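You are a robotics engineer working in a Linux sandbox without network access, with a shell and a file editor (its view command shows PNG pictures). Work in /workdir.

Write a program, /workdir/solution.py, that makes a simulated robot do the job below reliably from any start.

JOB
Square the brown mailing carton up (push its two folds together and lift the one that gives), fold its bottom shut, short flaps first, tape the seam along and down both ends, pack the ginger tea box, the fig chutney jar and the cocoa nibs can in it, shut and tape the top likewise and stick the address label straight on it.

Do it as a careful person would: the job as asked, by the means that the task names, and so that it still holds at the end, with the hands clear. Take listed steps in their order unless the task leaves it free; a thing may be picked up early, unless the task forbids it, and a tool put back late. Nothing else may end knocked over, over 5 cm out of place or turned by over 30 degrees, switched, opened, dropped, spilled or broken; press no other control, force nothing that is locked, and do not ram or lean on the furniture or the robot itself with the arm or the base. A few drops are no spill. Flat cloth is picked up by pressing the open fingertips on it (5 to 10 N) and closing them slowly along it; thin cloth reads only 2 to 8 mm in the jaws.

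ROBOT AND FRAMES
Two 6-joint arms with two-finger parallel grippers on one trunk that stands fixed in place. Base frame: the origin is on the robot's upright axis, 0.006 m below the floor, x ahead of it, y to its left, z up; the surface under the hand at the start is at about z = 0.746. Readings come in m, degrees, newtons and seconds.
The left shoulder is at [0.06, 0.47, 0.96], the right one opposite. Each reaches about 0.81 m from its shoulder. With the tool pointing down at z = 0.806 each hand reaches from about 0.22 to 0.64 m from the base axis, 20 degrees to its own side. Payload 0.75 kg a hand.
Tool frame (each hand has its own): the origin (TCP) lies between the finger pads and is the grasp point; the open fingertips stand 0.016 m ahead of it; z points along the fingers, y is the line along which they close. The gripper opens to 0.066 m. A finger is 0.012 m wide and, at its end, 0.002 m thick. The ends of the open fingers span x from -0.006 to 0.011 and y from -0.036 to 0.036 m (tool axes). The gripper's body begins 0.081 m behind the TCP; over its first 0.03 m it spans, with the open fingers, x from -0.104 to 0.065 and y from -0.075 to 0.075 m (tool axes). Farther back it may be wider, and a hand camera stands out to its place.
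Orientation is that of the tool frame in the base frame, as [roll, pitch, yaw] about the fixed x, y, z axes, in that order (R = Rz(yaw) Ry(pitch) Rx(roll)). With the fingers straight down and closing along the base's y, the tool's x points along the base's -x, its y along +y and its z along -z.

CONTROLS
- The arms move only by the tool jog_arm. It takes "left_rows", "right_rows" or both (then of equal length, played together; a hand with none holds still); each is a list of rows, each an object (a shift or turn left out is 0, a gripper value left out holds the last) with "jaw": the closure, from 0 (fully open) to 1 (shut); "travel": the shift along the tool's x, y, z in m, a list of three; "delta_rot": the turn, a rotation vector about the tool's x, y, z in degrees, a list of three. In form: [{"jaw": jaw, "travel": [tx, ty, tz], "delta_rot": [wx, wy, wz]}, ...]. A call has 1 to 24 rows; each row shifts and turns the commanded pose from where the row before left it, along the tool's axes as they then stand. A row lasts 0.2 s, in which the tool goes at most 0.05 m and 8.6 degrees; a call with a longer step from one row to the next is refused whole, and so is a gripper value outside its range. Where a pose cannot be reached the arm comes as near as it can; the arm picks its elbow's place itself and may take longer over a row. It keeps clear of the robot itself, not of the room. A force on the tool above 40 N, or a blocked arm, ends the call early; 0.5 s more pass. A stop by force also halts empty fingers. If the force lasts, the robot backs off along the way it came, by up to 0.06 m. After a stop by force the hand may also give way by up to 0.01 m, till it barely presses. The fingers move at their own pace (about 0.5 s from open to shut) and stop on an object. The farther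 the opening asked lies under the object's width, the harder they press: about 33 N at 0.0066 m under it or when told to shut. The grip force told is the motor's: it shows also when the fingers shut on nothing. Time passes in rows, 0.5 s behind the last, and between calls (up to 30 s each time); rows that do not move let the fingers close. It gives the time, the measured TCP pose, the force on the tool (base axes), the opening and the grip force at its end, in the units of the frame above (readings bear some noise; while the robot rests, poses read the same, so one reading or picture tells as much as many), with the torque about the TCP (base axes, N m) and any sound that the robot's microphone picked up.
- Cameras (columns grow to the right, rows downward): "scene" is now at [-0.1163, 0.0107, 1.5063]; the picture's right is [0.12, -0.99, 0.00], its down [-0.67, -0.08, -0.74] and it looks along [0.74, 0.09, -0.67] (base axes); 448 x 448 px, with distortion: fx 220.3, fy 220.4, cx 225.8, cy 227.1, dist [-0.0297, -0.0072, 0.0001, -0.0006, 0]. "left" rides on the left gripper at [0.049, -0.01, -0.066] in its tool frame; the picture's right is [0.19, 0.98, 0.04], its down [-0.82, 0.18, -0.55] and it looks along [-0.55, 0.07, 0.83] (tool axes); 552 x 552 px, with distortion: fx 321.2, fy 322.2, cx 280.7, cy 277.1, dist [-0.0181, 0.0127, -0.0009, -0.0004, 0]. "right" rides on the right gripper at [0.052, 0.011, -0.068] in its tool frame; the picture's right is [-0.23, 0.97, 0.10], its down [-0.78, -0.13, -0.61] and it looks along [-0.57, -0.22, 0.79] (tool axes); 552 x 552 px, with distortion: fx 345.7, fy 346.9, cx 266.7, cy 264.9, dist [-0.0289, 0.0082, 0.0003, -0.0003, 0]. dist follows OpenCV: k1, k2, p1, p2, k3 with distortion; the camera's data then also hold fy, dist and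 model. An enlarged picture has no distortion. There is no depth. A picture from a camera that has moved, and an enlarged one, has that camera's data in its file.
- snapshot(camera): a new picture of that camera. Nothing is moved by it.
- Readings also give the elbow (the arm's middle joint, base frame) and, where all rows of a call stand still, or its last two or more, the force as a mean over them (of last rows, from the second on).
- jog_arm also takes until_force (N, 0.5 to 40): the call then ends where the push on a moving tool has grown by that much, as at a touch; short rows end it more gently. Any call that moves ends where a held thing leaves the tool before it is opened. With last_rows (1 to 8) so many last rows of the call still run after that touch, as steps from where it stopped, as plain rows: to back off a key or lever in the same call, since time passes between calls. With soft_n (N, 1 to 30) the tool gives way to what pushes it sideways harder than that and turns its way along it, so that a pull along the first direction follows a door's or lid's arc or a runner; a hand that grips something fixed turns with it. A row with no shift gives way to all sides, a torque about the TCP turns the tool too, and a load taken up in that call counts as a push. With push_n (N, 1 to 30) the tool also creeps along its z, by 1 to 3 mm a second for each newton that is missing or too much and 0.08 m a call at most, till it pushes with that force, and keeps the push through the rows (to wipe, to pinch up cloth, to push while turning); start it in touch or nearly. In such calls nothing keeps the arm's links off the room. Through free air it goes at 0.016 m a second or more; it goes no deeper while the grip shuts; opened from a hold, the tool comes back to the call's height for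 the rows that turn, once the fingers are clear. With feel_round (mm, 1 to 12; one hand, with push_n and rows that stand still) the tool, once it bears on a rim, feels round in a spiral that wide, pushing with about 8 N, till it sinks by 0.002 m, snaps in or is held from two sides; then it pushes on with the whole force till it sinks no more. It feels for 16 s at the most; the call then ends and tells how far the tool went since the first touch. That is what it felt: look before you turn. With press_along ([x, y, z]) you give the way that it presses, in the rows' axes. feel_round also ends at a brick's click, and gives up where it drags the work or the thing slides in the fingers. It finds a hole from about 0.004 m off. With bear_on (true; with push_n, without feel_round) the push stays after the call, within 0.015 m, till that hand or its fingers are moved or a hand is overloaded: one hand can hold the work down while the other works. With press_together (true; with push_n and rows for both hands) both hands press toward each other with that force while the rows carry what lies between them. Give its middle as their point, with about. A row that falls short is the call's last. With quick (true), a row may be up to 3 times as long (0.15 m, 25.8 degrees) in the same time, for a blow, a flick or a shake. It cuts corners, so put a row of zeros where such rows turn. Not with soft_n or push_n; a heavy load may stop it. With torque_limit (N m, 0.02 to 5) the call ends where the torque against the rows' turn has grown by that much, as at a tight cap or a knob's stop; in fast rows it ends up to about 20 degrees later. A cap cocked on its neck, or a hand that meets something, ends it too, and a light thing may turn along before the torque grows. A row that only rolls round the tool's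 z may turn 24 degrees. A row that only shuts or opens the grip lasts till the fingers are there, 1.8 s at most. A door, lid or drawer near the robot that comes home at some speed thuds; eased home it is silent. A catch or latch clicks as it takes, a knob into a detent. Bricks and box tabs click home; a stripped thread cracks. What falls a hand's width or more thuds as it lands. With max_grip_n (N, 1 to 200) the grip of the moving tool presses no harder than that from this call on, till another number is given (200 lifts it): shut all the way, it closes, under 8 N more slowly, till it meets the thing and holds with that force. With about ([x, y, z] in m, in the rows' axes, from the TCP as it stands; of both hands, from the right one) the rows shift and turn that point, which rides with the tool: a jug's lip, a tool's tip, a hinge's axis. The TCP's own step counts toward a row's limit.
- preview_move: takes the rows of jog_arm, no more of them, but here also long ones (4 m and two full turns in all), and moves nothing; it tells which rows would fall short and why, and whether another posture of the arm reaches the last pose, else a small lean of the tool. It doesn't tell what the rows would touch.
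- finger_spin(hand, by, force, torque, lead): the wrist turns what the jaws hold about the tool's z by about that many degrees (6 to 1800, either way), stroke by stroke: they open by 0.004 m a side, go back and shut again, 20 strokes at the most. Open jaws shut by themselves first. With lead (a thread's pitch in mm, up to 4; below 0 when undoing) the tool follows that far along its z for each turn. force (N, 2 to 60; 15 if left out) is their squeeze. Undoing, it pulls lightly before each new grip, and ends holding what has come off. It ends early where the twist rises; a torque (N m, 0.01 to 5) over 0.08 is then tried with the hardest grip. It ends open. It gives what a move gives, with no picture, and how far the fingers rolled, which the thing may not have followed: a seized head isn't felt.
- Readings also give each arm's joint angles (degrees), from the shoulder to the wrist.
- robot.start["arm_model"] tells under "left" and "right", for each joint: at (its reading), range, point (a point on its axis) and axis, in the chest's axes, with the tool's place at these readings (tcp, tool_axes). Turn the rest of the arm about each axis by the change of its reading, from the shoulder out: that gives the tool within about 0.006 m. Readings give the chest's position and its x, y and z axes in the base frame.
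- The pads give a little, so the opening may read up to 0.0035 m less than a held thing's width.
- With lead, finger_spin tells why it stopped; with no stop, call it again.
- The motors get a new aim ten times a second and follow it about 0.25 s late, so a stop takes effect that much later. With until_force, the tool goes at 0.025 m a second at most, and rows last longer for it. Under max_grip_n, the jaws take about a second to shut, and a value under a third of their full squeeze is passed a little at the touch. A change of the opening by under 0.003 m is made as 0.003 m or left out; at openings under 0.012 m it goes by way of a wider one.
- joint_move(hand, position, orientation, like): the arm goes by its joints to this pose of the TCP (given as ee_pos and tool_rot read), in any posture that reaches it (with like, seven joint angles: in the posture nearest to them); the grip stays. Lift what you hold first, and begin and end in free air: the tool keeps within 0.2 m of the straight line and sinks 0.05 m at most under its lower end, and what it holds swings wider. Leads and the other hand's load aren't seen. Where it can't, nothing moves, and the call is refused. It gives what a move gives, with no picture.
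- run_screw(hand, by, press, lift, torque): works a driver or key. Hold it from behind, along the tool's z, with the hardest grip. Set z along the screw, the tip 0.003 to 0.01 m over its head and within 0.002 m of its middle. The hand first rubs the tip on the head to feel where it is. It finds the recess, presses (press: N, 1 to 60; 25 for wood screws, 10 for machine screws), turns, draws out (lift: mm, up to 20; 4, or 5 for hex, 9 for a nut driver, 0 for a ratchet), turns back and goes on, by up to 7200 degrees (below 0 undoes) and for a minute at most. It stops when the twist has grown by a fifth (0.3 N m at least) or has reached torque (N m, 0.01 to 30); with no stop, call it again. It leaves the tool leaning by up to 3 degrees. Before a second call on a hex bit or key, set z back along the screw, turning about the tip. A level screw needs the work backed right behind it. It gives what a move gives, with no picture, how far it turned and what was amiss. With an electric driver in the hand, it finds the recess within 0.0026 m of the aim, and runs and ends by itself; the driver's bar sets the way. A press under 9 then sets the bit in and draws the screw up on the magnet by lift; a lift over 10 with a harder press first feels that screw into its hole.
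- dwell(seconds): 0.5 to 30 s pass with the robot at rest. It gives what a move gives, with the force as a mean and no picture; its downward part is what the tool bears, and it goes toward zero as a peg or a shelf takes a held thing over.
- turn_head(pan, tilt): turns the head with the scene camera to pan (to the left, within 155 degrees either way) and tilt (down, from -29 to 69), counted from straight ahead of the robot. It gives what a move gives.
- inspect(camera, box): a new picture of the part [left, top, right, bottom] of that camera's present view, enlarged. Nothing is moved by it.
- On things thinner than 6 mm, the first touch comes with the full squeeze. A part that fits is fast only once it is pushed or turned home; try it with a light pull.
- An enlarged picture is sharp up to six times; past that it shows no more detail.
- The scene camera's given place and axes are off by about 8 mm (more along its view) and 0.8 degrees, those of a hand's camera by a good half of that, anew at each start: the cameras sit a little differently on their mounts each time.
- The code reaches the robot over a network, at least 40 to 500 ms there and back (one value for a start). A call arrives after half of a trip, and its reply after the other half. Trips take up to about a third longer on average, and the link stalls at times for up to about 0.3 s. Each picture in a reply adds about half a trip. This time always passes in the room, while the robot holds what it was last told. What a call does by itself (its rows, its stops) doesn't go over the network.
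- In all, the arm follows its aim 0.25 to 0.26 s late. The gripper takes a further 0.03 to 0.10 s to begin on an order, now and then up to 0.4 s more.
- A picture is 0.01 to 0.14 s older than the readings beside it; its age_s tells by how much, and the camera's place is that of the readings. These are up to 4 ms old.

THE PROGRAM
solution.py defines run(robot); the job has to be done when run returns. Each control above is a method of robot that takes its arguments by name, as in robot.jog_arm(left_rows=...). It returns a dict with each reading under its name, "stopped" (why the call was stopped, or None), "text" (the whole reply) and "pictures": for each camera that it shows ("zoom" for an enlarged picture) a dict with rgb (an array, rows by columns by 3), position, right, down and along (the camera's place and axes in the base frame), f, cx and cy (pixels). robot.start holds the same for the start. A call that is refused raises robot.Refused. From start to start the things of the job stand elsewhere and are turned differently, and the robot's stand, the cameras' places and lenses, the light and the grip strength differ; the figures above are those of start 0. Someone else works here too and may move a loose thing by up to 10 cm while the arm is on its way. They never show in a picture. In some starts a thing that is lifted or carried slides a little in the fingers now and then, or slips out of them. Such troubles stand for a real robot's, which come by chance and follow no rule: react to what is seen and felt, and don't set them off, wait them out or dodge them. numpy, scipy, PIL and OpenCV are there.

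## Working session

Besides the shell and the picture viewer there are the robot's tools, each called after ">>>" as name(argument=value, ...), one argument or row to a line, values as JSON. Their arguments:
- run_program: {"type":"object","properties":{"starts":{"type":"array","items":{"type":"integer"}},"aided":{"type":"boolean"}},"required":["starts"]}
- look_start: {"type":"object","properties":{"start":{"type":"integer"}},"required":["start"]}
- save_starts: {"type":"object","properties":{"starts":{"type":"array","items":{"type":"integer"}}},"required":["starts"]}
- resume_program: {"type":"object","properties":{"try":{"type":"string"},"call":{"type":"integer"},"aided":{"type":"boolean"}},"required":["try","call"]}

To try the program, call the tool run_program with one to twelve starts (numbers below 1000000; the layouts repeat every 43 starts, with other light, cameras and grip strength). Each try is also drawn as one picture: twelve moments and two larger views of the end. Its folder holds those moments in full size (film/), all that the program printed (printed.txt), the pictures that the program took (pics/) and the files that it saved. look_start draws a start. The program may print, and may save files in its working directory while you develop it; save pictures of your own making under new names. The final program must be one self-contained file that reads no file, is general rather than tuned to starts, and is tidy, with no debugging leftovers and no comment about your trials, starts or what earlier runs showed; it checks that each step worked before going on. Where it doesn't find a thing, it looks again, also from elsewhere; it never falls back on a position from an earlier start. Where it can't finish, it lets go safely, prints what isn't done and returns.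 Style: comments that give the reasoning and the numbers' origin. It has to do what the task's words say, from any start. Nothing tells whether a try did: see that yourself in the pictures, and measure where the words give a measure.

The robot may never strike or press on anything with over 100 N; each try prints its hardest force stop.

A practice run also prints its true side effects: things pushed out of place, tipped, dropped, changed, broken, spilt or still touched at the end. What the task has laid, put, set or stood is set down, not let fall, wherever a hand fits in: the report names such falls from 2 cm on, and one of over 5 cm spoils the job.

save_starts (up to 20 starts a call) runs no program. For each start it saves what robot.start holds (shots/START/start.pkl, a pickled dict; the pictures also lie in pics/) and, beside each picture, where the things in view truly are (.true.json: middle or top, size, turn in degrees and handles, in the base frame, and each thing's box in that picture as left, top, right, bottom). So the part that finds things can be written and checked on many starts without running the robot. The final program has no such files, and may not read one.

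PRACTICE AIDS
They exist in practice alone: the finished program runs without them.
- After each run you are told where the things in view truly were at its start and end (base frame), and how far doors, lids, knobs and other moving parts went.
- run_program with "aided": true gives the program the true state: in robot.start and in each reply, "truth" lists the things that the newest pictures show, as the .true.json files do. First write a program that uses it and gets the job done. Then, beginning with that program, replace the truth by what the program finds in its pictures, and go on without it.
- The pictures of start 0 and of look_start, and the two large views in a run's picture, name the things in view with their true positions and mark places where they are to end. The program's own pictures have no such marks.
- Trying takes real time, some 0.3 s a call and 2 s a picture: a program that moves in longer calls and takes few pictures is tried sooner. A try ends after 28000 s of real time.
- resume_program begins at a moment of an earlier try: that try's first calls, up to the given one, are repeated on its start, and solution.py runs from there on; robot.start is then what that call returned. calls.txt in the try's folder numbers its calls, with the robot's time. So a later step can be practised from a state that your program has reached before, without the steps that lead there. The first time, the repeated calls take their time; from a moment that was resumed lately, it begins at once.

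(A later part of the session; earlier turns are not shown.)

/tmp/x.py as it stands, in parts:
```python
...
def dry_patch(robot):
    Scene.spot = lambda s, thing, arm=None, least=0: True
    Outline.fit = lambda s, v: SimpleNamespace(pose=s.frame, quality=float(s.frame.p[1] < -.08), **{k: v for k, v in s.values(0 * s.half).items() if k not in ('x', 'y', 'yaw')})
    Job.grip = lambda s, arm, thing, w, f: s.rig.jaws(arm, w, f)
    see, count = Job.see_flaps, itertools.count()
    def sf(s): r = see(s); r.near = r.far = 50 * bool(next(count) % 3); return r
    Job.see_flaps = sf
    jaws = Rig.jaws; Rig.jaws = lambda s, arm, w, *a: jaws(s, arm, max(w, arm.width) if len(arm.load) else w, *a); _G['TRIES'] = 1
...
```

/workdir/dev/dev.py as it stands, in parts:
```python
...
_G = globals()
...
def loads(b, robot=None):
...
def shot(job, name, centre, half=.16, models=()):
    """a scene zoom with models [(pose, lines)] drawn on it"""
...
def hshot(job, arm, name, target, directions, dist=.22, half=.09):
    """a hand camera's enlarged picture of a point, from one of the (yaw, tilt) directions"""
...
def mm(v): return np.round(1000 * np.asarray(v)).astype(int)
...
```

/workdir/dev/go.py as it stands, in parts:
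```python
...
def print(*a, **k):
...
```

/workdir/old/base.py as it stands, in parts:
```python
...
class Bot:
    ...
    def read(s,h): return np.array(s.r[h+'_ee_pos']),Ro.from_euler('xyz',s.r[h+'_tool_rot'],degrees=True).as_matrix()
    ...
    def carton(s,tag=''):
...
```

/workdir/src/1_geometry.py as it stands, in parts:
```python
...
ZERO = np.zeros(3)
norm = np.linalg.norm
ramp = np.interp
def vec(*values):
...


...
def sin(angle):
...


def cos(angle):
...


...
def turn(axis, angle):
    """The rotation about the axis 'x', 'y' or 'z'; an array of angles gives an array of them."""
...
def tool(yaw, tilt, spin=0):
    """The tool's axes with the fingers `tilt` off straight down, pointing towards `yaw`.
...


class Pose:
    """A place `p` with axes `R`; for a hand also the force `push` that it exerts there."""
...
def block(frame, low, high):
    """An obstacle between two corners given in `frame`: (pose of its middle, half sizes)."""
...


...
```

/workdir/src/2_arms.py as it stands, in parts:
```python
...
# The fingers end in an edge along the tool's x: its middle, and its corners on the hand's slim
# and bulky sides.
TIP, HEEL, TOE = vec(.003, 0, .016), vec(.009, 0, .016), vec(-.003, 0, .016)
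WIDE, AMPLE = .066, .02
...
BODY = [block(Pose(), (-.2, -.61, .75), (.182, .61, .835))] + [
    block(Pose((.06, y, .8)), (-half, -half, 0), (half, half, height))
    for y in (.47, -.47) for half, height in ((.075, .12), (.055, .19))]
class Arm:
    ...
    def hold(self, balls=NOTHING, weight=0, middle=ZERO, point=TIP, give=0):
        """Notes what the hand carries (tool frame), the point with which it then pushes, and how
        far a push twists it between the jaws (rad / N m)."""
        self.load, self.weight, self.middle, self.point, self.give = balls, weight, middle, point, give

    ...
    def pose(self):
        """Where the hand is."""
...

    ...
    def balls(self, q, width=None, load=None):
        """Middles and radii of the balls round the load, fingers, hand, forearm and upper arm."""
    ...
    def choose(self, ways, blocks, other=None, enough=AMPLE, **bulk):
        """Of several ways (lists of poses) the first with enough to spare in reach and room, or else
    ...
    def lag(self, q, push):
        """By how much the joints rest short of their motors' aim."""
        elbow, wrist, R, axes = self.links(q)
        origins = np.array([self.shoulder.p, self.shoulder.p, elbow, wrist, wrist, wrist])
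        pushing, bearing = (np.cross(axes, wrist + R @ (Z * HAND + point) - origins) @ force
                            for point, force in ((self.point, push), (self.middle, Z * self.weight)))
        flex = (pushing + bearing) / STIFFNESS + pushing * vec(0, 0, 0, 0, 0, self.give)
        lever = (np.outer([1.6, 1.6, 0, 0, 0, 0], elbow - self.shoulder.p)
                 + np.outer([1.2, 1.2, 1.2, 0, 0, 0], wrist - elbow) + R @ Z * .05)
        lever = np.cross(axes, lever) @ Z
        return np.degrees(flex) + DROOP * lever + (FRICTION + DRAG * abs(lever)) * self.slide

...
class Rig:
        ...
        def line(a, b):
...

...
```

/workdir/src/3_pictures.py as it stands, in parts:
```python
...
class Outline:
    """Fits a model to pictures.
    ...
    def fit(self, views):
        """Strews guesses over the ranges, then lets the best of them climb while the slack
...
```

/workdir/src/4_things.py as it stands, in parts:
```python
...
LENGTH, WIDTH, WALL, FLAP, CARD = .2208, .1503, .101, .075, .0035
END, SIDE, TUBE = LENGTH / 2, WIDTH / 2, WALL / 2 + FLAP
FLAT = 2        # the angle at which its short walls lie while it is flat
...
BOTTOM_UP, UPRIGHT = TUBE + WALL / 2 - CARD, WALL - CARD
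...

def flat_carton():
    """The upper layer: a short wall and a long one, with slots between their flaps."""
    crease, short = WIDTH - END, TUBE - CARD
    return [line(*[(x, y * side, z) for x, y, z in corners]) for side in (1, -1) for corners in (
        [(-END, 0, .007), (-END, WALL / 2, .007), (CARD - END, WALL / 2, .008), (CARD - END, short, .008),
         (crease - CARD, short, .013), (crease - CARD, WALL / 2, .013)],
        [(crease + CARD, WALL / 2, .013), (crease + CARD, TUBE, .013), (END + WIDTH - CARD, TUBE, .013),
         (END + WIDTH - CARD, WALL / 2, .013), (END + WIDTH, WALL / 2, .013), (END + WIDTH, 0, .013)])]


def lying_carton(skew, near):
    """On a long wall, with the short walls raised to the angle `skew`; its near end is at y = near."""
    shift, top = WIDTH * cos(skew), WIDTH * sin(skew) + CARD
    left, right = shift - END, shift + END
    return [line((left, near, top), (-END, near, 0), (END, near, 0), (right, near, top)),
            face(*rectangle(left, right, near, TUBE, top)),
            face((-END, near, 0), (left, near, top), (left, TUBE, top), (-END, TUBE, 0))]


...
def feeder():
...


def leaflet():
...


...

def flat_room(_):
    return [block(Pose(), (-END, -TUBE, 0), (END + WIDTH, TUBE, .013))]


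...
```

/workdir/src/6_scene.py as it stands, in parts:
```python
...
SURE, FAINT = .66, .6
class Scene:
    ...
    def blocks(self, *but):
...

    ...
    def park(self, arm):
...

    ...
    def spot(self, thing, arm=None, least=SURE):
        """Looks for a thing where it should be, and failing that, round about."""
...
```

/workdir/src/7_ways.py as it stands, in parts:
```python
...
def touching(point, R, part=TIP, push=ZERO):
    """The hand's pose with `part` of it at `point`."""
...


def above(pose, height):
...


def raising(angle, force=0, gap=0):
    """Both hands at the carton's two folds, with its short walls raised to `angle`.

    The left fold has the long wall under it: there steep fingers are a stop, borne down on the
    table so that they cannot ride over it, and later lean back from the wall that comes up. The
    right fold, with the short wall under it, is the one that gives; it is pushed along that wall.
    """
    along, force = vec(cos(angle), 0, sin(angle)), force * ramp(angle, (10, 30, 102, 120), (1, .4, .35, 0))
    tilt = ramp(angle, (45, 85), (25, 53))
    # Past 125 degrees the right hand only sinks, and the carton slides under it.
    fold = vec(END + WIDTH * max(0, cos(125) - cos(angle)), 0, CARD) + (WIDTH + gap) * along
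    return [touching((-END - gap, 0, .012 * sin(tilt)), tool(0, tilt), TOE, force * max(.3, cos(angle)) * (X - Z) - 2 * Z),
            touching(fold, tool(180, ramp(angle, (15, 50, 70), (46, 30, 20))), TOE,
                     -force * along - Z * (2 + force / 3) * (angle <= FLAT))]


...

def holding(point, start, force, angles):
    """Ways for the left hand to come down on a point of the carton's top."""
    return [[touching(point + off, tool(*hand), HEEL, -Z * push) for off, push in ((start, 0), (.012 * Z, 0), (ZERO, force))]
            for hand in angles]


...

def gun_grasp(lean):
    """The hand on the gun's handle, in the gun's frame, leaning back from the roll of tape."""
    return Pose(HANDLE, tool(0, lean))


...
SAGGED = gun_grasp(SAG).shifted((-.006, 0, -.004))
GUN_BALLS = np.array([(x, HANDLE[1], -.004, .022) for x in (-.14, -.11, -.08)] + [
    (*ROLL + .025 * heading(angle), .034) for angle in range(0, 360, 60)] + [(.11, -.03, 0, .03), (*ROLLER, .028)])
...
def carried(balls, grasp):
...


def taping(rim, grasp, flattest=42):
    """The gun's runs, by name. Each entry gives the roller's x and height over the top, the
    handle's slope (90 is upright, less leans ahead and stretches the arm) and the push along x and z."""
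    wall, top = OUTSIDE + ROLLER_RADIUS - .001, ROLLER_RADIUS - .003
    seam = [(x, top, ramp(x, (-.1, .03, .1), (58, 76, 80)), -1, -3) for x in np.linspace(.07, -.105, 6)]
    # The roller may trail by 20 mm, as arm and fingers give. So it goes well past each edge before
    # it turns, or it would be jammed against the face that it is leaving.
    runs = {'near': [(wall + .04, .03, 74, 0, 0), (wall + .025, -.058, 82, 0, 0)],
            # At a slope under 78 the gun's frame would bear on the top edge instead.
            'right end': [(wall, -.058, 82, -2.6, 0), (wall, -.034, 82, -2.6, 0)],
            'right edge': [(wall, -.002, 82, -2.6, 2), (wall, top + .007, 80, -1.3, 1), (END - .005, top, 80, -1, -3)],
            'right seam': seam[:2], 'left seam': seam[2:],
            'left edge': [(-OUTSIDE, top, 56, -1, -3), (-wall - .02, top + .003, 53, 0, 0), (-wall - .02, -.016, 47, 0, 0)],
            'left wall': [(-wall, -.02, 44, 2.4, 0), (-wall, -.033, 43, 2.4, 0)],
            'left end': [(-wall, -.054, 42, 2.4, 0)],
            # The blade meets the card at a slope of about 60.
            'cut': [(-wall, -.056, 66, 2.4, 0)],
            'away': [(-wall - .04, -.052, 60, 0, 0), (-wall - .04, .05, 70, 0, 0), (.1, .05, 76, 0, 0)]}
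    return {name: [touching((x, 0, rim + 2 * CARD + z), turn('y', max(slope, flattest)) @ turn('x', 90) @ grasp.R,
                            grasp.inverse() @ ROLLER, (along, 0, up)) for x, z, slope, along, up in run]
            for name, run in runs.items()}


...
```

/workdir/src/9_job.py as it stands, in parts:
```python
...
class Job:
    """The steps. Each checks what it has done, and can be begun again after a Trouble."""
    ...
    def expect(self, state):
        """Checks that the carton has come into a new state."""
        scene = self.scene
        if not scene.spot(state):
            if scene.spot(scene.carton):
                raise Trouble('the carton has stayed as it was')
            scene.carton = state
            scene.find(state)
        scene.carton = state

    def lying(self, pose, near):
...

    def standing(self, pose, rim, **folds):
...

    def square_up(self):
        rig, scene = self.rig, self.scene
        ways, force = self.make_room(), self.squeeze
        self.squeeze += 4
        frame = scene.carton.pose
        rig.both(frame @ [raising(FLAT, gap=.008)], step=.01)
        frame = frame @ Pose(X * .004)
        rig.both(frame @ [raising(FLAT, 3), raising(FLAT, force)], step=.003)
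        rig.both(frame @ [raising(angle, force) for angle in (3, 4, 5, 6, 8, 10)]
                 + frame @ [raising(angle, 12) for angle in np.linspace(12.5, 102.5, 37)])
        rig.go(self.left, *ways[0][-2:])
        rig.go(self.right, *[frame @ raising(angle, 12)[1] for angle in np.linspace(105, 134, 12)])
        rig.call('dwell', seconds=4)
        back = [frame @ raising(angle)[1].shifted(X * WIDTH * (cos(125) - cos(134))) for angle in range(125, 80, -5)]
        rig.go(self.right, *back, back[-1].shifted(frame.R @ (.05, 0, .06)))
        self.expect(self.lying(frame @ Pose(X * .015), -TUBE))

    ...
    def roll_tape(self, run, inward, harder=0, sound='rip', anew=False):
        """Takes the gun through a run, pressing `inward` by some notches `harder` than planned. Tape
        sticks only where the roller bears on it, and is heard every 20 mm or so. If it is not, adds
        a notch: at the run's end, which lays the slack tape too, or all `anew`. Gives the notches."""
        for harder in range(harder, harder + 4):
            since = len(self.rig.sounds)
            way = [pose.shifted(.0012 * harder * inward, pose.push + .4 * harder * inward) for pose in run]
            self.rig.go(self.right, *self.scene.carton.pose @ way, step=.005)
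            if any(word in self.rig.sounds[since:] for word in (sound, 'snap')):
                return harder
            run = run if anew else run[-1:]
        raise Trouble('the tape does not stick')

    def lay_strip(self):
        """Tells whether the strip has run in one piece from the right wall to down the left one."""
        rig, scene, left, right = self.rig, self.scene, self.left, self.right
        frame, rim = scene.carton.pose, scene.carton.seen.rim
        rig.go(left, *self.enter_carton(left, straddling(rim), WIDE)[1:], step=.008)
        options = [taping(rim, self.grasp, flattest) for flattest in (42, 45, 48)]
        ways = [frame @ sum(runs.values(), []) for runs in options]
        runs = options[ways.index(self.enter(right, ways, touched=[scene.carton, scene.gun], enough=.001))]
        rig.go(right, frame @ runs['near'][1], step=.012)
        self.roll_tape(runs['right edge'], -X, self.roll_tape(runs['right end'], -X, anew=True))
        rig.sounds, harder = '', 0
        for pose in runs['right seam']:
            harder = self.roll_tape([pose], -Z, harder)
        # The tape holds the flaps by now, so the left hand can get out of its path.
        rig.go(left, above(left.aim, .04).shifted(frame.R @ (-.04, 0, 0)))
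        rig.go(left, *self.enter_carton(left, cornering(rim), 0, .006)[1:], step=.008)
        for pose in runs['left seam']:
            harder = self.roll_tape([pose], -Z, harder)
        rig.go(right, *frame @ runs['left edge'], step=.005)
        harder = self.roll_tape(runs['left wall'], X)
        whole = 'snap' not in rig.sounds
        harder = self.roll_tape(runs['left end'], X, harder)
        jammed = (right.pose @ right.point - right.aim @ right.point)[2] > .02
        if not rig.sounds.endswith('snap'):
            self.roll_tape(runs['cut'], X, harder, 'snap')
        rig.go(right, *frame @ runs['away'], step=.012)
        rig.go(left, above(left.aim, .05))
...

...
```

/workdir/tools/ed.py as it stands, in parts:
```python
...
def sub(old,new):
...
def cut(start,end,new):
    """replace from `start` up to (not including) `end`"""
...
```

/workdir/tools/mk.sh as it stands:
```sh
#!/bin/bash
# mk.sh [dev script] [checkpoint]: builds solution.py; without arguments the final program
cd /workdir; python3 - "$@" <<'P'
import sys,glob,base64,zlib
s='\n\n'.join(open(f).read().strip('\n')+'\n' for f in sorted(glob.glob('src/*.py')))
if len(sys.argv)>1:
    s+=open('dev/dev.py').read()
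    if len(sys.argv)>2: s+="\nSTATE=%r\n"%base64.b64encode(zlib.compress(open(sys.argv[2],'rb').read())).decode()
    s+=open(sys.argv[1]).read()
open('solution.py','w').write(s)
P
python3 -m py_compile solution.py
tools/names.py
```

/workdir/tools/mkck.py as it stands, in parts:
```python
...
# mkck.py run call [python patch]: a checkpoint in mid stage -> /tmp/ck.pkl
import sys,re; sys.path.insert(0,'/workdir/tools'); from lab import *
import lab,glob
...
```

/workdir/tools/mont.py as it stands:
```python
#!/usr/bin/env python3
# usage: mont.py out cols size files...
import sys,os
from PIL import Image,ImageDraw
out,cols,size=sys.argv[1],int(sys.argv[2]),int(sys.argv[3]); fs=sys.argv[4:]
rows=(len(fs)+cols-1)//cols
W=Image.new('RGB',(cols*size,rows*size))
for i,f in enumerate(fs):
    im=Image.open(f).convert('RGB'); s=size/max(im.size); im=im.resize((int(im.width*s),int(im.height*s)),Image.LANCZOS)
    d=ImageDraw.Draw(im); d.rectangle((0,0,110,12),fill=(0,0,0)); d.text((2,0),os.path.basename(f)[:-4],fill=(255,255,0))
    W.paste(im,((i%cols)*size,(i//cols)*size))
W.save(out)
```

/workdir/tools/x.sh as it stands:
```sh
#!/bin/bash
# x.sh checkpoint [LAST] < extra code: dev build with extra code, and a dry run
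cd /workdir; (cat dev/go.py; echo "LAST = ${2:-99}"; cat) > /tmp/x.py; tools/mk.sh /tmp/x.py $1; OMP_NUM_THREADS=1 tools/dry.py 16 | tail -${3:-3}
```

```bash
cd /workdir && python3 - <<'P'
import sys; sys.path.insert(0,'/workdir/tools')
from ed import *
sub("ramp(angle, (10, 30, 102, 120), (1, .4, .35, 0))","ramp(angle, (20, 40, 65, 102, 120), (1, .75, .4, .35, 0))")
cut("def flat_carton():","\n\n\ndef lying_carton",'''def flat_carton(skew=FLAT):
    """The upper layer: a short wall at the angle `skew` and a long one, with slots between their flaps."""
    crease, top, short = WIDTH * cos(skew) - END, .0078 + WIDTH * sin(skew), TUBE - CARD
    fold = crease + LENGTH
    return [line(*[(x, y * side, z) for x, y, z in corners]) for side in (1, -1) for corners in (
        [(-END, 0, .007), (-END, WALL / 2, .007), (CARD - END, WALL / 2, .008), (CARD - END, short, .008),
         (crease - CARD, short, top), (crease - CARD, WALL / 2, top)],
        [(crease + CARD, WALL / 2, top), (crease + CARD, TUBE, top), (fold - CARD, TUBE, top),
         (fold - CARD, WALL / 2, top), (fold, WALL / 2, top), (fold, 0, top)])]''')
sub("""def flat_room(_):
    return [block(Pose(), (-END, -TUBE, 0), (END + WIDTH, TUBE, .013))]""","""def flat_room(seen):
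    return [block(Pose(), (-END, -TUBE, 0), (END + WIDTH, TUBE, .008 + WIDTH * sin(getattr(seen, 'skew', FLAT))))]""")
sub("""        self.expect(self.lying(frame @ Pose(X * .015), -TUBE))""","""        scene.carton.sizes['skew'] = FLAT, 50     # if it has slipped, it stays partly raised
        self.expect(self.lying(frame @ Pose(X * .015), -TUBE))""")
sub("            if scene.spot(scene.carton):\n                raise","            if scene.spot(scene.carton, least=FAINT):\n                raise")
P
tools/mk.sh dev/go.py; cat > /tmp/q.py <<'P'
import sys,glob; sys.path.insert(0,'/workdir/tools'); from lab import *
for n,model,frame,rng,views,T in loads(open('/workdir/runs/083_start0/fits.pkl','rb').read()):
    if n in (125,174,179,223):
        F=standing((.36,-.07,frame.p[2]),-84); r=Outline(flat_carton,F,x=.13,y=.13,yaw=40,skew=(2,50)).fit(views); r=Outline(flat_carton,r.pose,x=.02,y=.02,yaw=8,skew=(2,50)).fit(views); print(n,r.quality,r.pose.p,r.pose.yaw,r.skew,T['carton']['centre'],T['carton']['yaw'],T['left wall']['now'])
for n,model,frame,rng,views,T in loads(open('/workdir/runs/083_start2/fits.pkl','rb').read()):
    if model.__name__=='lying_carton':
        r=Outline(flat_carton,frame,x=.13,y=.13,yaw=40,skew=(2,50)).fit(views); print(n,r.quality,r.skew)
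P
OMP_NUM_THREADS=1 python3 /tmp/q.py; tools/x.sh runs/083_start4/ck04_164.pkl 4 <<'P'
TRIES=1
P
```

```text
125 0.8871545805595815 [ 0.3624 -0.0768  0.7465] -83.70700534447852 9.245174573873552 [0.362, -0.08, 0.747] -83.0 7.8
174 0.8224075213901586 [0.3578 0.052  0.7465] -83.57934069354835 27.593597393584574 [0.357, 0.05, 0.747] -83.0 27.1
179 0.8575222318930116 [0.3565 0.0505 0.7465] -83.36617889728231 28.52195886502861 [0.357, 0.05, 0.747] -83.0 27.1
223 0.8658548796839184 [0.3635 0.0315 0.7465] -83.15624567480263 2.8032909507855166 [0.362, 0.029, 0.747] -82.0 2.0
122 0.35764565556827516 49.94053362874617
258 0.5055996687702248 9.973945683442942
259 0.47778290813093266 8.869700653689456
260 0.5040395109289283 9.399491045921781
264 0.5013666147556035 9.357410729561167
TROUBLE n=220 tape: the tape has not run in one piece
Stopped in 4 tape the bottom
== dry 16: 56 calls, 6 pics, sim 170 s, cpu 1 s
```

```bash
cd /workdir && grep -n "heard" tools/dry.py; python3 - <<'P'
import sys; sys.path.insert(0,'/workdir/tools')
from ed import *
sub("    see, count = Job.see_flaps","    strip = Job.lay_strip; Job.lay_strip = lambda s: strip(s) or True\n    see, count = Job.see_flaps")
P
tools/x.sh runs/083_start4/ck04_164.pkl 4 <<'P'
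TRIES=1
P
```

```text
21:        s.calls+=1; s.t+=.3; r=dict(text='taken heard rip snap',stopped=None,t=round(s.t,1),**k)
  214 enter right 0.011 #1 [-21.  -3. 131.   2.  38.  -7.] ['lay_gun', 'put_down']
The end
== dry 16: 56 calls, 6 pics, sim 170 s, cpu 1 s
```

>>> resume_program(
  try="083_start4",
  call=164,
  aided=true,
)

```text
start 4: the program ran to its end; ended at 653 s after 65 calls; force stops 0; side effects: none; picture: runs/089_start4/film.png
truly, at the start (base frame, m): brown mailing carton middle [0.481, -0.216, 0.746], turned -104.0 degrees; ginger tea box middle [0.374, 0.075, 0.774], turned -54.0 degrees; brown mailing carton inside top [0.438, -0.205, 0.822], turned -104.0 degrees; fig chutney jar middle [0.465, 0.042, 0.777], turned -108.0 degrees; cocoa nibs can middle [0.458, 0.189, 0.782], turned -136.0 degrees; address label middle [0.607, 0.073, 0.819], turned -76.0 degrees; brown mailing carton left bottom flap middle [0.407, -0.162, 0.752], turned to 0.0 degrees (shut 90.0, open 0.0); brown mailing carton front bottom flap middle [0.395, -0.195, 0.746], turned to 0.0 degrees (shut 90.0, open 0.0); brown mailing carton back bottom flap middle [0.359, -0.34, 0.755], turned to 0.0 degrees (shut 90.0, open 0.0); brown mailing carton left wall middle [0.49, -0.182, 0.752], turned to 2.0 degrees (shut 90.0, open 0.0); brown mailing carton back wall middle [0.445, -0.362, 0.755], turned to 178.0 degrees (shut 90.0, open 0.0); label feeder middle [0.632, 0.079, 0.781], turned -76.0 degrees; brown mailing carton left top flap middle [0.572, -0.203, 0.752], turned to 0.0 degrees (shut 90.0, open 0.0); brown mailing carton front top flap middle [0.568, -0.238, 0.746], turned to 0.0 degrees (shut 90.0, open 0.0); brown mailing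 carton back top flap middle [0.531, -0.383, 0.755], turned to 0.0 degrees (shut 90.0, open 0.0)
truly, at the end (base frame, m): brown mailing carton middle [0.348, -0.245, 0.87], turned -61.0 degrees; ginger tea box middle [0.603, -0.595, 0.774], turned 167.0 degrees; brown mailing carton inside top [0.416, -0.208, 0.915], turned -61.0 degrees; fig chutney jar middle [0.356, 0.243, 0.777], turned 49.0 degrees; cocoa nibs can middle [0.458, 0.189, 0.782], turned -136.0 degrees; address label middle [0.607, 0.073, 0.819], turned -76.0 degrees; brown mailing carton left bottom flap middle [0.38, -0.143, 0.917], turned to 89.9 degrees (shut 90.0, open 0.0); brown mailing carton back bottom flap middle [0.45, -0.189, 0.921], turned to 90.2 degrees (shut 90.0, open 0.0); red tape gun middle [0.398, -0.563, 0.773], turned -16.0 degrees; brown mailing carton left wall middle [0.362, -0.11, 0.87], turned to 89.9 degrees (shut 90.0, open 0.0); brown mailing carton back wall middle [0.483, -0.171, 0.87], turned to 90.1 degrees (shut 90.0, open 0.0); brown mailing carton front bottom flap middle [0.382, -0.226, 0.921], turned to 90.2 degrees (shut 90.0, open 0.0); brown mailing carton right bottom flap middle [0.451, -0.272, 0.917], turned to 89.9 degrees (shut 90.0, open 0.0); brown mailing carton left top flap middle [0.362, -0.11, 0.785], turned to 1.2 degrees (shut 90.0, open 0.0); brown mailing carton back top flap middle [0.484, -0.17, 0.781], turned to -1.7 degrees (shut 90.0, open 0.0); brown mailing carton right wall middle [0.47, -0.306, 0.87], turned to 89.9 degrees (shut 90.0, open 0.0)
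truly, parts that move: brown mailing carton left bottom flap turns from 90 (shut) to 0 (open) degrees: 0 at the start, 0 to 90 on the way, 89.9 at the end; brown mailing carton front bottom flap turns from 90 (shut) to 0 (open) degrees: 0 at the start, 0 to 90.3 on the way, 90.2 at the end; brown mailing carton back bottom flap turns from 90 (shut) to 0 (open) degrees: 0 at the start, 0 to 90.3 on the way, 90.2 at the end; brown mailing carton left wall turns from 90 (shut) to 0 (open) degrees: 2 at the start, 2 to 90.1 on the way, 89.9 at the end; brown mailing carton back wall turns from 90 (shut) to 0 (open) degrees: 178 at the start, 89.9 to 178 on the way, 90.1 at the end; brown mailing carton left top flap turns from 90 (shut) to 0 (open) degrees: 0 at the start, 0 to 1.2 on the way, 1.2 at the end; brown mailing carton front top flap turns from 90 (shut) to 0 (open) degrees: 0 at the start, 0 to 1.5 on the way, 1.1 at the end; brown mailing carton back top flap turns from 90 (shut) to 0 (open) degrees: 0 at the start, -2.5 to 1.2 on the way, -1.7 at the end
31.  -19.  121. -122.  -64.  -60.] ['g', 'gauge_gun']
  185 gauge: roller moved [2 0 2] lean 36 | grip 21.2 true h[ 3  0 -5] slope 112 side -2 roller [187 -94 182] wall [-114   -3]
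  185 enter left 0.020 #0 [-58.  34.  65. -31.  25.  36.] ['lay_strip', 'enter_carton']
  187 enter right 0.008 #0 [  27.  -19.  109.  -28.   40. -164.] ['tape', 'lay_strip']
   TXT 193 heard: rip
  194 rolled [ 97   9 146] harder 2 h[ 6 -6 -2] slope 81 side 2 roller [121  16 145] wall [-114   -3] w22.9
   TXT 195 heard: rip
  196 rolled [ 95   6 191] harder 2 h[ 6 -3  1] slope 77 side 5 roller [113  23 189] wall [-114   -3] w22.0
   TXT 198 heard: rip
  198 rolled [ 71   8 192] harder 1  w23.5
   TXT 199 heard: rip
  199 rolled [ 27   7 192] harder 1  w23.2
  200 enter left 0.009 #2 [-41.  52.  47. -67.  62.  25.] ['lay_strip', 'enter_carton']
   TXT 203 heard: rip, rip
  203 rolled [ -8   5 189] harder 1  w22.9
   TXT 204 heard: rip, rip
  204 rolled [-47   6 188] harder 1  w22.9
   TXT 205 heard: rip, rip
  205 rolled [-84   5 185] harder 1  w22.9
   TXT 206 heard: rip, rip
  206 rolled [-121    5  184] harder 1  w22.9
   TXT 207 heard: rip
   TXT 208 heard: rip
  209 rolled [-121   -8  148] harder 0 h[ 6 -3  1] slope 40 side -1 roller [-118  -14  143] wall [-100   -7] w20.9
   TXT 210 heard: rip
  211 rolled [-122   -8  128] harder 0 h[ 6 -3  0] slope 39 side -2 roller [-119  -15  123] wall [-100   -7] w20.9
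   TXT 212 heard: snap
  213 rolled [-122   -8  132] harder 0 h[ 7 -2  0] slope 63 side -1 roller [-124  -14  123] wall [-96  -7] w20.9
  216 enter right 0.020 #0 [ -30.  -19.  120. -122.  -64.  -59.] ['g', 'gauge_gun']
  219 gauge: roller moved [3 0 6] lean 35 | grip 20.4 true h[ 7 -2  0] slope 112 side -3 roller [185 -98 179] wall [-96  -7]
  219 enter right 0.010 #1 [-21.  -4. 132.   2.  38.  -7.] ['lay_gun', 'put_down']
  226 look tape_gun(hand) q0.87 (0.394 -0.564 -15) moved [-1  4]  err [-4 -1] 1 
  227 look taped_carton q0.58 (0.416 -0.212 -65) moved [ 19 -12] skew=93.3
        true tilt 90 yaw -61.0 mid [ 0.416 -0.208  0.87 ] bbf=90 btf=-2 bw=90 fbf=90 lbf=90 ltf=1 lw=90 rbf=90 rw=90
  228 look taped_carton q0.76 (0.416 -0.207 -61) moved [19 -7] skew=89.1
        true tilt 90 yaw -61.0 mid [ 0.416 -0.208  0.87 ] bbf=90 btf=-2 bw=90 fbf=90 lbf=90 ltf=1 lw=90 rbf=90 rw=90
  229 look taped_carton q0.81 (0.416 -0.207 -61) moved [ 0 -1] skew=89
        true tilt 90 yaw -61.0 mid [ 0.416 -0.208  0.87 ] bbf=90 btf=-2 bw=90 fbf=90 lbf=90 ltf=1 lw=90 rbf=90 rw=90
The end
```

```bash
cd /workdir && cat > /tmp/q.py <<'P'
import sys,glob; sys.path.insert(0,'/workdir/tools'); from lab import *
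jobs=[loads(open(f,'rb').read())[0] for f in glob.glob('/workdir/runs/083*/ck02*')+glob.glob('/workdir/runs/077_start[0367]/ck02*')]
print([(j.work.pose.p[:2].round(3),round(j.work.pose.yaw)) for j in jobs])
job=jobs[0]; r=job.right; r.hold(carried(GUN_BALLS,SAGGED)); r.width=.022
def test(R,x,part,y):
    ms=[];gs=[]
    for j in jobs:
        for rim in (BOTTOM_UP,UPRIGHT):
            F=j.work.pose; P=F@touching(vec(x,y,rim+2*CARD),R,part)
            c=j.left.choose([[above(P,.04),P]],BODY+[block(Pose(),(0,-1,0),(1,1,j.scene.table))]+j.scene.feeder.blocks()+j.scene.leaflet.blocks(),width=0); ms.append(c.margin)
            runs=taping(rim,SAGGED); w=F@sum([runs[k] for k in list(runs)[4:]],[]); q=j.right.choose([w],BODY).path
            b,rb=j.right.balls(q,.022,carried(GUN_BALLS,SAGGED)); a,ra=j.left.balls(c.path[-1],0)
            gs.append((norm(a[0][None,:,None]-b[:,None],axis=-1)-ra[:,None]-rb).min())
    return mm(np.sort(ms)[:5]),mm(min(gs))
print('old',[test(tool(-31,66,-61),x,HEEL,.061) for x in (-.045,-.075)])
BACK=vec(.003,.012,-.004)
for yaw in (-20,-30,-40):
  for tilt in (72,80):
    for spin in (-90,-70):
        R=tool(yaw,tilt,spin); part=BACK*vec(1,-np.sign(R[2,1]),1)
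        print(yaw,tilt,spin,*['%s %s'%test(R,x,part,.075) for x in (-.03,-.06,-.08)])
print(tool(0,90,-90))
P
OMP_NUM_THREADS=1 python3 /tmp/q.py; ls runs/089_start4/pics | tail -22 | grep png | tr '\n' ' '
```

```text
[(array([ 0.335, -0.23 ]), -80), (array([ 0.395, -0.2  ]), -72), (array([ 0.365, -0.215]), -72), (array([ 0.35 , -0.215]), -76), (array([ 0.35, -0.23]), -76), (array([ 0.35 , -0.215]), -76)]
old [(array([-28, -26, -24, -21, -15]), np.int64(13)), (array([-3, -2,  3,  5,  6]), np.int64(20))]
-20 72 -90 [-30 -20 -19 -13 -10] -5 [-1  7  7  9 10] -3 [ 9 16 16 18 19] -3
-20 72 -70 [-30 -16 -14 -10  -7] 1 [ 1  8  8 10 11] 1 [ 4  7 11 20 20] -1
-20 80 -90 [-35 -18 -14 -12 -11] -1 [-4  3  6  6  9] 1 [ 5 12 14 14 14] -1
-20 80 -70 [-32 -14  -9  -8  -8] 4 [-2  5  6  7  8] 3 [ 0  5  7 15 16] 4
-30 72 -90 [-45 -43 -38 -34 -31] -5 [-30 -19 -16 -11  -9] 8 [-9 -2  2  2  5] 11
-30 72 -70 [-41 -39 -34 -31 -29] 3 [-30 -16 -11  -8  -5] 15 [-5 -5  2  3  7] 14
-30 80 -90 [-41 -38 -34 -34 -34] 0 [-35 -21 -18 -12 -11] 13 [-13  -2   0   1   1] 14
-30 80 -70 [-37 -35 -34 -34 -34] 6 [-35 -13  -9  -9  -8] 18 [-10  -9   0   3   3] 18
-40 72 -90 [-74 -72 -66 -62 -59] -5 [-48 -46 -40 -36 -33] 7 [-31 -30 -29 -29 -28] 16
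-40 72 -70 [-70 -68 -62 -58 -56] -2 [-44 -42 -36 -32 -29] 10 [-30 -28 -27 -19 -19] 20
-40 80 -90 [-71 -69 -61 -60 -55] -3 [-46 -43 -35 -34 -34] 10 [-35 -34 -34 -33 -27] 20
-40 80 -70 [-67 -65 -57 -56 -51] -1 [-42 -39 -34 -34 -33] 11 [-35 -33 -23 -23 -22] 21
[[ 0.  0.  1.]
 [-1.  0.  0.]
 [-0. -1.  0.]]
227_zoom.png 237_zoom.png 239_zoom.png 254_zoom.png 256_zoom.png 258_zoom.png 264_zoom.png 272_zoom.png 273_zoom.png 274_zoom.png 275_zoom.png 
```

```bash
cd /workdir && ls runs/083_start1/pics | grep png | tail -22 | tr '\n' ' '; ls runs/083_start1 | grep "fit3[89]\|fit4" | tr '\n' ' '; sed -n 146,152p runs/083_start1/log.txt | cut -c1-150; tools/lg.py 083_start1 11 366 391 | grep " l " | cut -c1-150; python3 - <<'P'
import cv2,glob
a=cv2.imread('/workdir/runs/089_start4/pics/254_zoom.png'); print(a.shape)
b=cv2.imread(sorted(glob.glob('/workdir/runs/083_start1/fit3[89]*taped*'))[0])
cv2.imwrite('/tmp/m.jpg',cv2.hconcat([cv2.resize(i,(750,750)) for i in (a,b)]))
P
```

```text
313_zoom.png 319_zoom.png 327_zoom.png 331_zoom.png 342_zoom.png 346_zoom.png 357_zoom.png 360_zoom.png 371_zoom.png 372_zoom.png 395_zoom.png 396_zoom.png 398_zoom.png 405_zoom.png 413_zoom.png 426_zoom.png 428_zoom.png 430_zoom.png 440_zoom.png 441_zoom.png 450_zoom.png 461_zoom.png fit389_tape_gun.jpg fit390_taped_carton.jpg fit399_feeder.jpg fit409_feeder.jpg   389 look tape_gun(hand) q0.78 (0.373 -0.650 -59) moved [  4 -13]  err [14  2] 1 
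  390 look taped_carton q0.69 (0.359 -0.203 -71) moved [-5  7] skew=91.3
        true tilt 93 yaw -72.0 mid [ 0.354 -0.211  0.798] bbf=90 btf=90 bw=91 fbf=90 ftf=90 lbf=90 ltf=90 lw=89 rtf=90
== 12 stick the label on n=390 t=1044
   TXT 391 stopped in row 3 (left hand): the force on the tool passed its limit at 40 N (the readings are from after the stop); the commanded pose is 
TROUBLE n=391 label take_label park travel travel _logged_play play: a move was stopped: stopped in row 3 (left hand): the force on the tool passed it
Trying again, as a move was stopped: stopped in row 3 (left hand): the force on the tool passed its limit at 40 N (the readings are from after the sto
367 l aim [-96.5   0.1 149.7] off [-0.3  0.5 -0.2] motors [ 2.  2. 30.] rot [-0.   0.2  0.1] push [0. 0. 0.] felt [-15.5  -3.3   5.9]
368 l aim [-100.6   65.8  147.2] off [-1.1 -0.3 -0.6] motors [ 3. -1.  8.] rot [ 0.   0.  -0.3] push [0. 0. 0.] felt [16.9  8.6 -2.8]
369 l aim [-85.6  65.8 107.2] off [0.3 1.  0.4] motors [ -5.   0. -29.] rot [0.6 0.1 0.4] push [  0.   0. -15.] felt [  5.8   1.7 -17.2]
383 l aim [-85.6  65.8 157.2] off [ -7.3  -3.7 -41.7] motors [ 4. -0. 39.] rot [-1.   3.8 -0.3] push [0. 0. 0.] felt [-12.   -5.5  21. ]
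391 l aim [-101.5   67.9  113.8] off [0. 0. 0.] motors [0. 0. 0.] rot [0. 0. 0.] push [0. 0. 0.] felt [15.8  6.8 -1.4]
(448, 448, 3)
```

View /tmp/m.jpg

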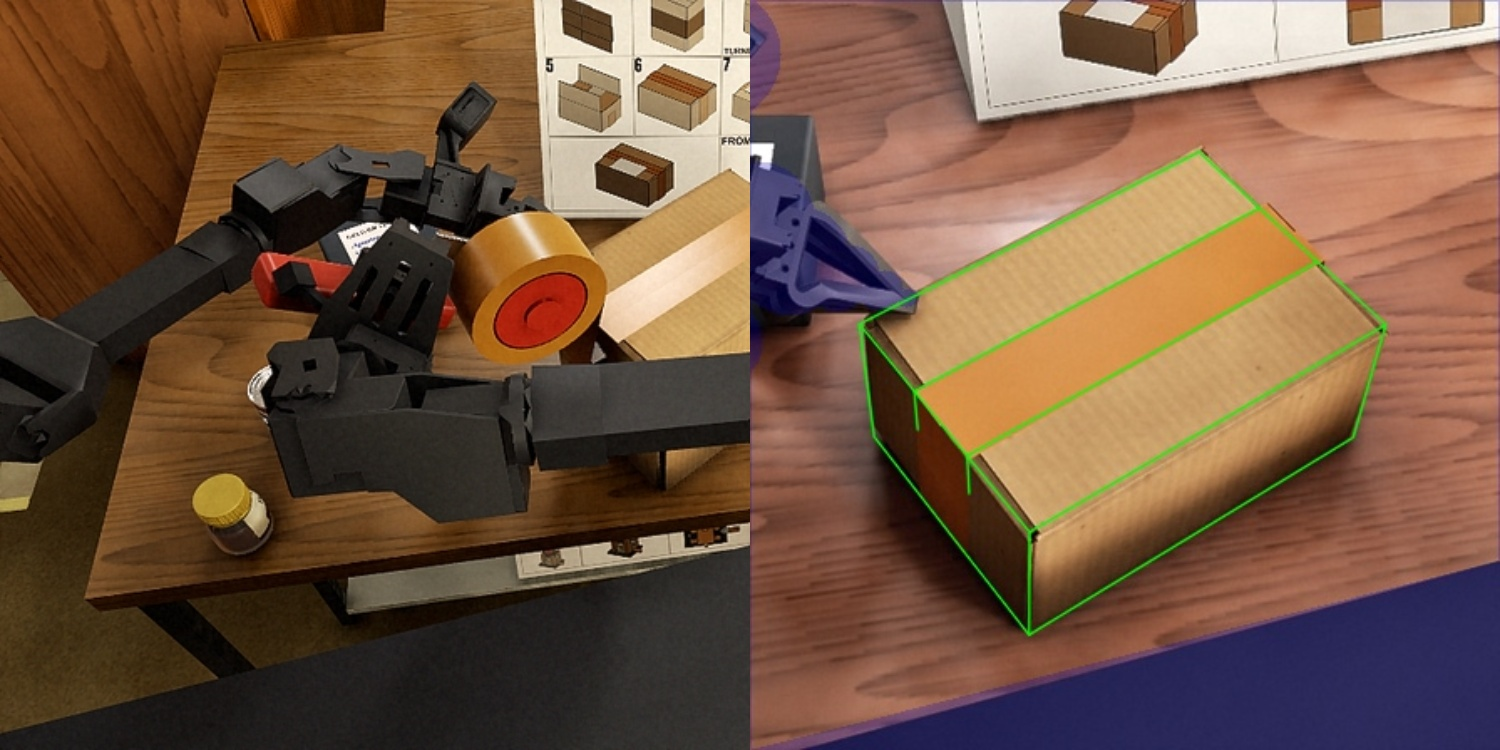

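```bash
cd /workdir && python3 - <<'P'
import sys; sys.path.insert(0,'/workdir/tools')
from ed import *
sub("pushing * vec(0, 0, 0, 0, 0, self.give)","vec(0, 0, 0, 0, 0, self.give * max(pushing[5], 0))")
sub("far a push twists it between the jaws (rad / N m).","far a push twists it between the jaws (rad / N m); the other way round it wedges tight.")
sub("""# and bulky sides.
TIP, HEEL, TOE = vec(.003, 0, .016), vec(.009, 0, .016), vec(-.003, 0, .016)""","""# and bulky sides. Then the back of a shut finger, 0.02 m from its end.
TIP, HEEL, TOE = vec(.003, 0, .016), vec(.009, 0, .016), vec(-.003, 0, .016)
KNUCKLE = vec(.005, .011, -.004)""")
cut("def holding(point","\n\n\ndef gun_grasp",'''def holding(point, R, part, start, force):
    """The way for a part of the left hand to come down on a point of the carton's top."""
    return [touching(point + off, R, part, -Z * push) for off, push in ((start, 0), (.012 * Z, 0), (ZERO, force))]


def straddling(rim):
    """An open fingertip on each long flap, leaning away from the tape gun."""
    return [holding(vec(-.06, 0, rim + 2 * CARD), tool(*hand), HEEL, Z * .09, 12)
            for hand in ((0, 60), (-15, 60), (0, 48), (-25, 55), (15, 60))]


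def cornering(rim):
    """On the far edge, beside the tape gun's path, and with a finger's back, as its tip would pierce
    the card. The nearer it is to the middle, the less the carton swivels about it."""
    return [holding(vec(x, SIDE, rim + 2 * CARD), tool(-26, 76, -70), KNUCKLE, (-.015, 0, .04), 15)
            for x in (-.055, -.065, -.075, -.085)]''')
sub("""            'left wall': [(-wall, -.02, 44, 2.4, 0), (-wall, -.033, 43, 2.4, 0)],
            'left end': [(-wall, -.054, 42, 2.4, 0)],""","""            'left wall': [(-wall, -.019, 44, 3, 0), (-wall, -.03, 43, 3, 0)],
            'left end': [(-wall, -.05, 42, 3, 0)],""")
sub("'cut': [(-wall, -.056, 66, 2.4, 0)]","'cut': [(-wall, -.052, 64, 3, 0)]")
sub("""    return {name: [touching((x, 0, rim + 2 * CARD + z), turn('y', max(slope, flattest)) @ turn('x', 90) @ grasp.R,
""","""    # The push along the seam also takes the roller off it, by 3.5 mm for each N.
    return {name: [touching((x, .0035 * along, rim + 2 * CARD + z), turn('y', max(slope, flattest)) @ turn('x', 90) @ grasp.R,
""")
sub("range(harder, harder + 4)","range(harder, harder + 5)")
sub("""        self.roll_tape(runs['right edge'], -X, self.roll_tape(runs['right end'], -X, anew=True))
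        rig.sounds, harder = '', 0
""","""        harder = self.roll_tape(runs['right end'], -X, anew=True)
        harder = self.roll_tape(runs['right edge'], -X, harder)
        rig.sounds = ''
""")
P
cat > dev/tapetest.py <<'P'
TRIES=1; VERBOSE=False
def extra(job, robot):
    if _G.get('DRY'): return
    F=job.scene.carton.pose; rim=job.scene.carton.seen.rim
    for a in job.rig.arms: job.scene.park(a)
    shot(job,'end',F@vec(0,0,rim-.02))
    hshot(job,job.right,'right',F@vec(END,0,rim-.02),[(F.yaw+180+d,t) for t in (20,5) for d in (0,-30,30,-60)])
P
tools/x.sh runs/083_start1/ck04_163.pkl 4 < dev/tapetest.py
```

```text
The end
== dry 16: 42 calls, 6 pics, sim 126 s, cpu 1 s
```

>>> resume_program(
  try="083_start1",
  call=163,
  aided=true,
)

```text
start 1: the program ran to its end; ended at 493 s after 26 calls; force stops 0; side effects: parcel back bottom is still touched; parcel front bottom is still touched; parcel gun is still touched; picture: runs/090_start1/film.png
truly, at the start (base frame, m): brown mailing carton middle [0.405, -0.277, 0.744], turned -91.0 degrees; ginger tea box middle [0.296, 0.013, 0.774], turned -72.0 degrees; brown mailing carton inside top [0.36, -0.277, 0.821], turned -91.0 degrees; fig chutney jar middle [0.393, -0.051, 0.775], turned -123.0 degrees; cocoa nibs can middle [0.431, 0.079, 0.78], turned -90.0 degrees; address label middle [0.521, -0.009, 0.817], turned -107.0 degrees; label feeder middle [0.546, -0.017, 0.78], turned -107.0 degrees; brown mailing carton back bottom flap middle [0.314, -0.426, 0.753], turned to 0.3 degrees (shut 90.0, open 0.0); brown mailing carton back wall middle [0.403, -0.427, 0.753], turned to 178.0 degrees (shut 90.0, open 0.0); brown mailing carton front bottom flap middle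 [0.316, -0.276, 0.744], turned to 0.0 degrees (shut 90.0, open 0.0); brown mailing carton left bottom flap middle [0.32, -0.241, 0.751], turned to 0.0 degrees (shut 90.0, open 0.0); brown mailing carton left wall middle [0.405, -0.242, 0.751], turned to 2.0 degrees (shut 90.0, open 0.0); brown mailing carton back top flap middle [0.492, -0.428, 0.753], turned to 0.0 degrees (shut 90.0, open 0.0); brown mailing carton front top flap middle [0.494, -0.278, 0.744], turned to 0.0 degrees (shut 90.0, open 0.0); brown mailing carton left top flap middle [0.49, -0.243, 0.751], turned to 0.0 degrees (shut 90.0, open 0.0); red tape gun middle [0.358, -0.644, 0.771], turned -59.0 degrees
truly, at the end (base frame, m): brown mailing carton middle [0.286, -0.236, 0.869], turned -72.0 degrees; ginger tea box middle [0.361, 0.195, 0.774], turned 65.0 degrees; brown mailing carton inside top [0.359, -0.212, 0.913], turned -72.0 degrees; fig chutney jar middle [0.527, -0.61, 0.775], turned -49.0 degrees; cocoa nibs can middle [0.232, -0.466, 0.78], turned 3.0 degrees; address label middle [0.521, -0.009, 0.817], turned -107.0 degrees; brown mailing carton left bottom flap middle [0.336, -0.143, 0.915], turned to 90.0 degrees (shut 90.0, open 0.0); red tape gun middle [0.4, -0.307, 1.083], turned -70.0 degrees; brown mailing carton left wall middle [0.325, -0.107, 0.869], turned to 89.2 degrees (shut 90.0, open 0.0); brown mailing carton front bottom flap middle [0.322, -0.224, 0.919], turned to 90.1 degrees (shut 90.0, open 0.0); brown mailing carton back bottom flap middle [0.396, -0.202, 0.919], turned to 90.3 degrees (shut 90.0, open 0.0); brown mailing carton right bottom flap middle [0.382, -0.283, 0.915], turned to 90.0 degrees (shut 90.0, open 0.0); brown mailing carton left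 top flap middle [0.325, -0.106, 0.784], turned to -1.0 degrees (shut 90.0, open 0.0); brown mailing carton front top flap middle [0.286, -0.236, 0.78], turned to 0.7 degrees (shut 90.0, open 0.0); brown mailing carton right wall middle [0.394, -0.32, 0.869], turned to 89.2 degrees (shut 90.0, open 0.0); label feeder middle [0.546, -0.017, 0.78], turned -107.0 degrees
truly, parts that move: brown mailing carton back bottom flap turns from 90 (shut) to 0 (open) degrees: 0.3 at the start, 0.3 to 90.3 on the way, 90.3 at the end; brown mailing carton back wall turns from 90 (shut) to 0 (open) degrees: 178 at the start, 45 to 178 on the way, 90.8 at the end; brown mailing carton front bottom flap turns from 90 (shut) to 0 (open) degrees: 0 at the start, 0 to 90.3 on the way, 90.1 at the end; brown mailing carton left bottom flap turns from 90 (shut) to 0 (open) degrees: 0 at the start, 0 to 94.3 on the way, 90 at the end; brown mailing carton left wall turns from 90 (shut) to 0 (open) degrees: 2 at the start, 2 to 135 on the way, 89.2 at the end; brown mailing carton back top flap turns from 90 (shut) to 0 (open) degrees: 0 at the start, -0.5 to 1.8 on the way, 1.8 at the end; brown mailing carton front top flap turns from 90 (shut) to 0 (open) degrees: 0 at the start, 0 to 6.3 on the way, 0.7 at the end; brown mailing carton left top flap turns from 90 (shut) to 0 (open) degrees: 0 at the start, -2.7 to 0 on the way, -1 at the end
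TROUBLE n=189 tape lay_strip roll_tape: the tape does not stick
Stopped in 4 tape the bottom
```

```bash
cd /workdir && cat > tools/tl.sh <<'P'
#!/bin/bash
# tl.sh run: the taping lines of a log, compact
for R in /workdir/runs/$1*; do echo "# $R"; grep "rolled\|gauge:\|TROUBLE\|heard\|lay_strip\|look taped" $R/log.txt | sed 's/ *TXT [0-9]* heard: /~/; s/rip/r/g; s/, //g' | awk '/^~/ {printf "%s", $0; next} /harder [0-9]  w/ {printf "(%s)", $(NF-1); next} {print}' | cut -c1-200; done
P
chmod +x tools/tl.sh; tools/tl.sh 090; tools/lg.py 090 runs/083_start1/ck04_163.pkl 180 210 | grep " l " | cut -c1-130; python3 tools/mont.py /tmp/m.jpg 2 600 runs/090*/s*.jpg
```

```text
# /workdir/runs/090_start1
  173 gauge: roller moved [-1  0 -1] lean 39 | gr 32.7 true h[1 4 5] slope 107 side 3 roller [214 -60 181] wall [-106   -6]
~r  181 rolled [105  -3 146] harder 1 h[4 4 2] slope 81 side 1 roller [132  -4 147] wall [-106   -6] w22.0
~rr  183 rolled [ 99   0 188] harder 1 h[5 5 1] slope 77 side 1 roller [124   1 189] wall [-106   -6] w21.7
  189 rolled [ 72   6 191] harder None h[4 2 0] slope 70 side 2 roller [106   6 197] wall [-106   -5] w23.1
TROUBLE n=189 tape lay_str roll_tape: the tape does not stickTraceback (most recent call last):
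  File "/workdir/tools/mont.py", line 9, in <module>
    im=Image.open(f).convert('RGB'); s=size/max(im.size); im=im.resize((int(im.width*s),int(im.height*s)),Image.LANCZOS)
       ~~~~~~~~~~^^^
    fp = builtins.open(filename, "rb")
FileNotFoundError: [Errno 2] No such file or directory: 'runs/090*/s*.jpg'
```

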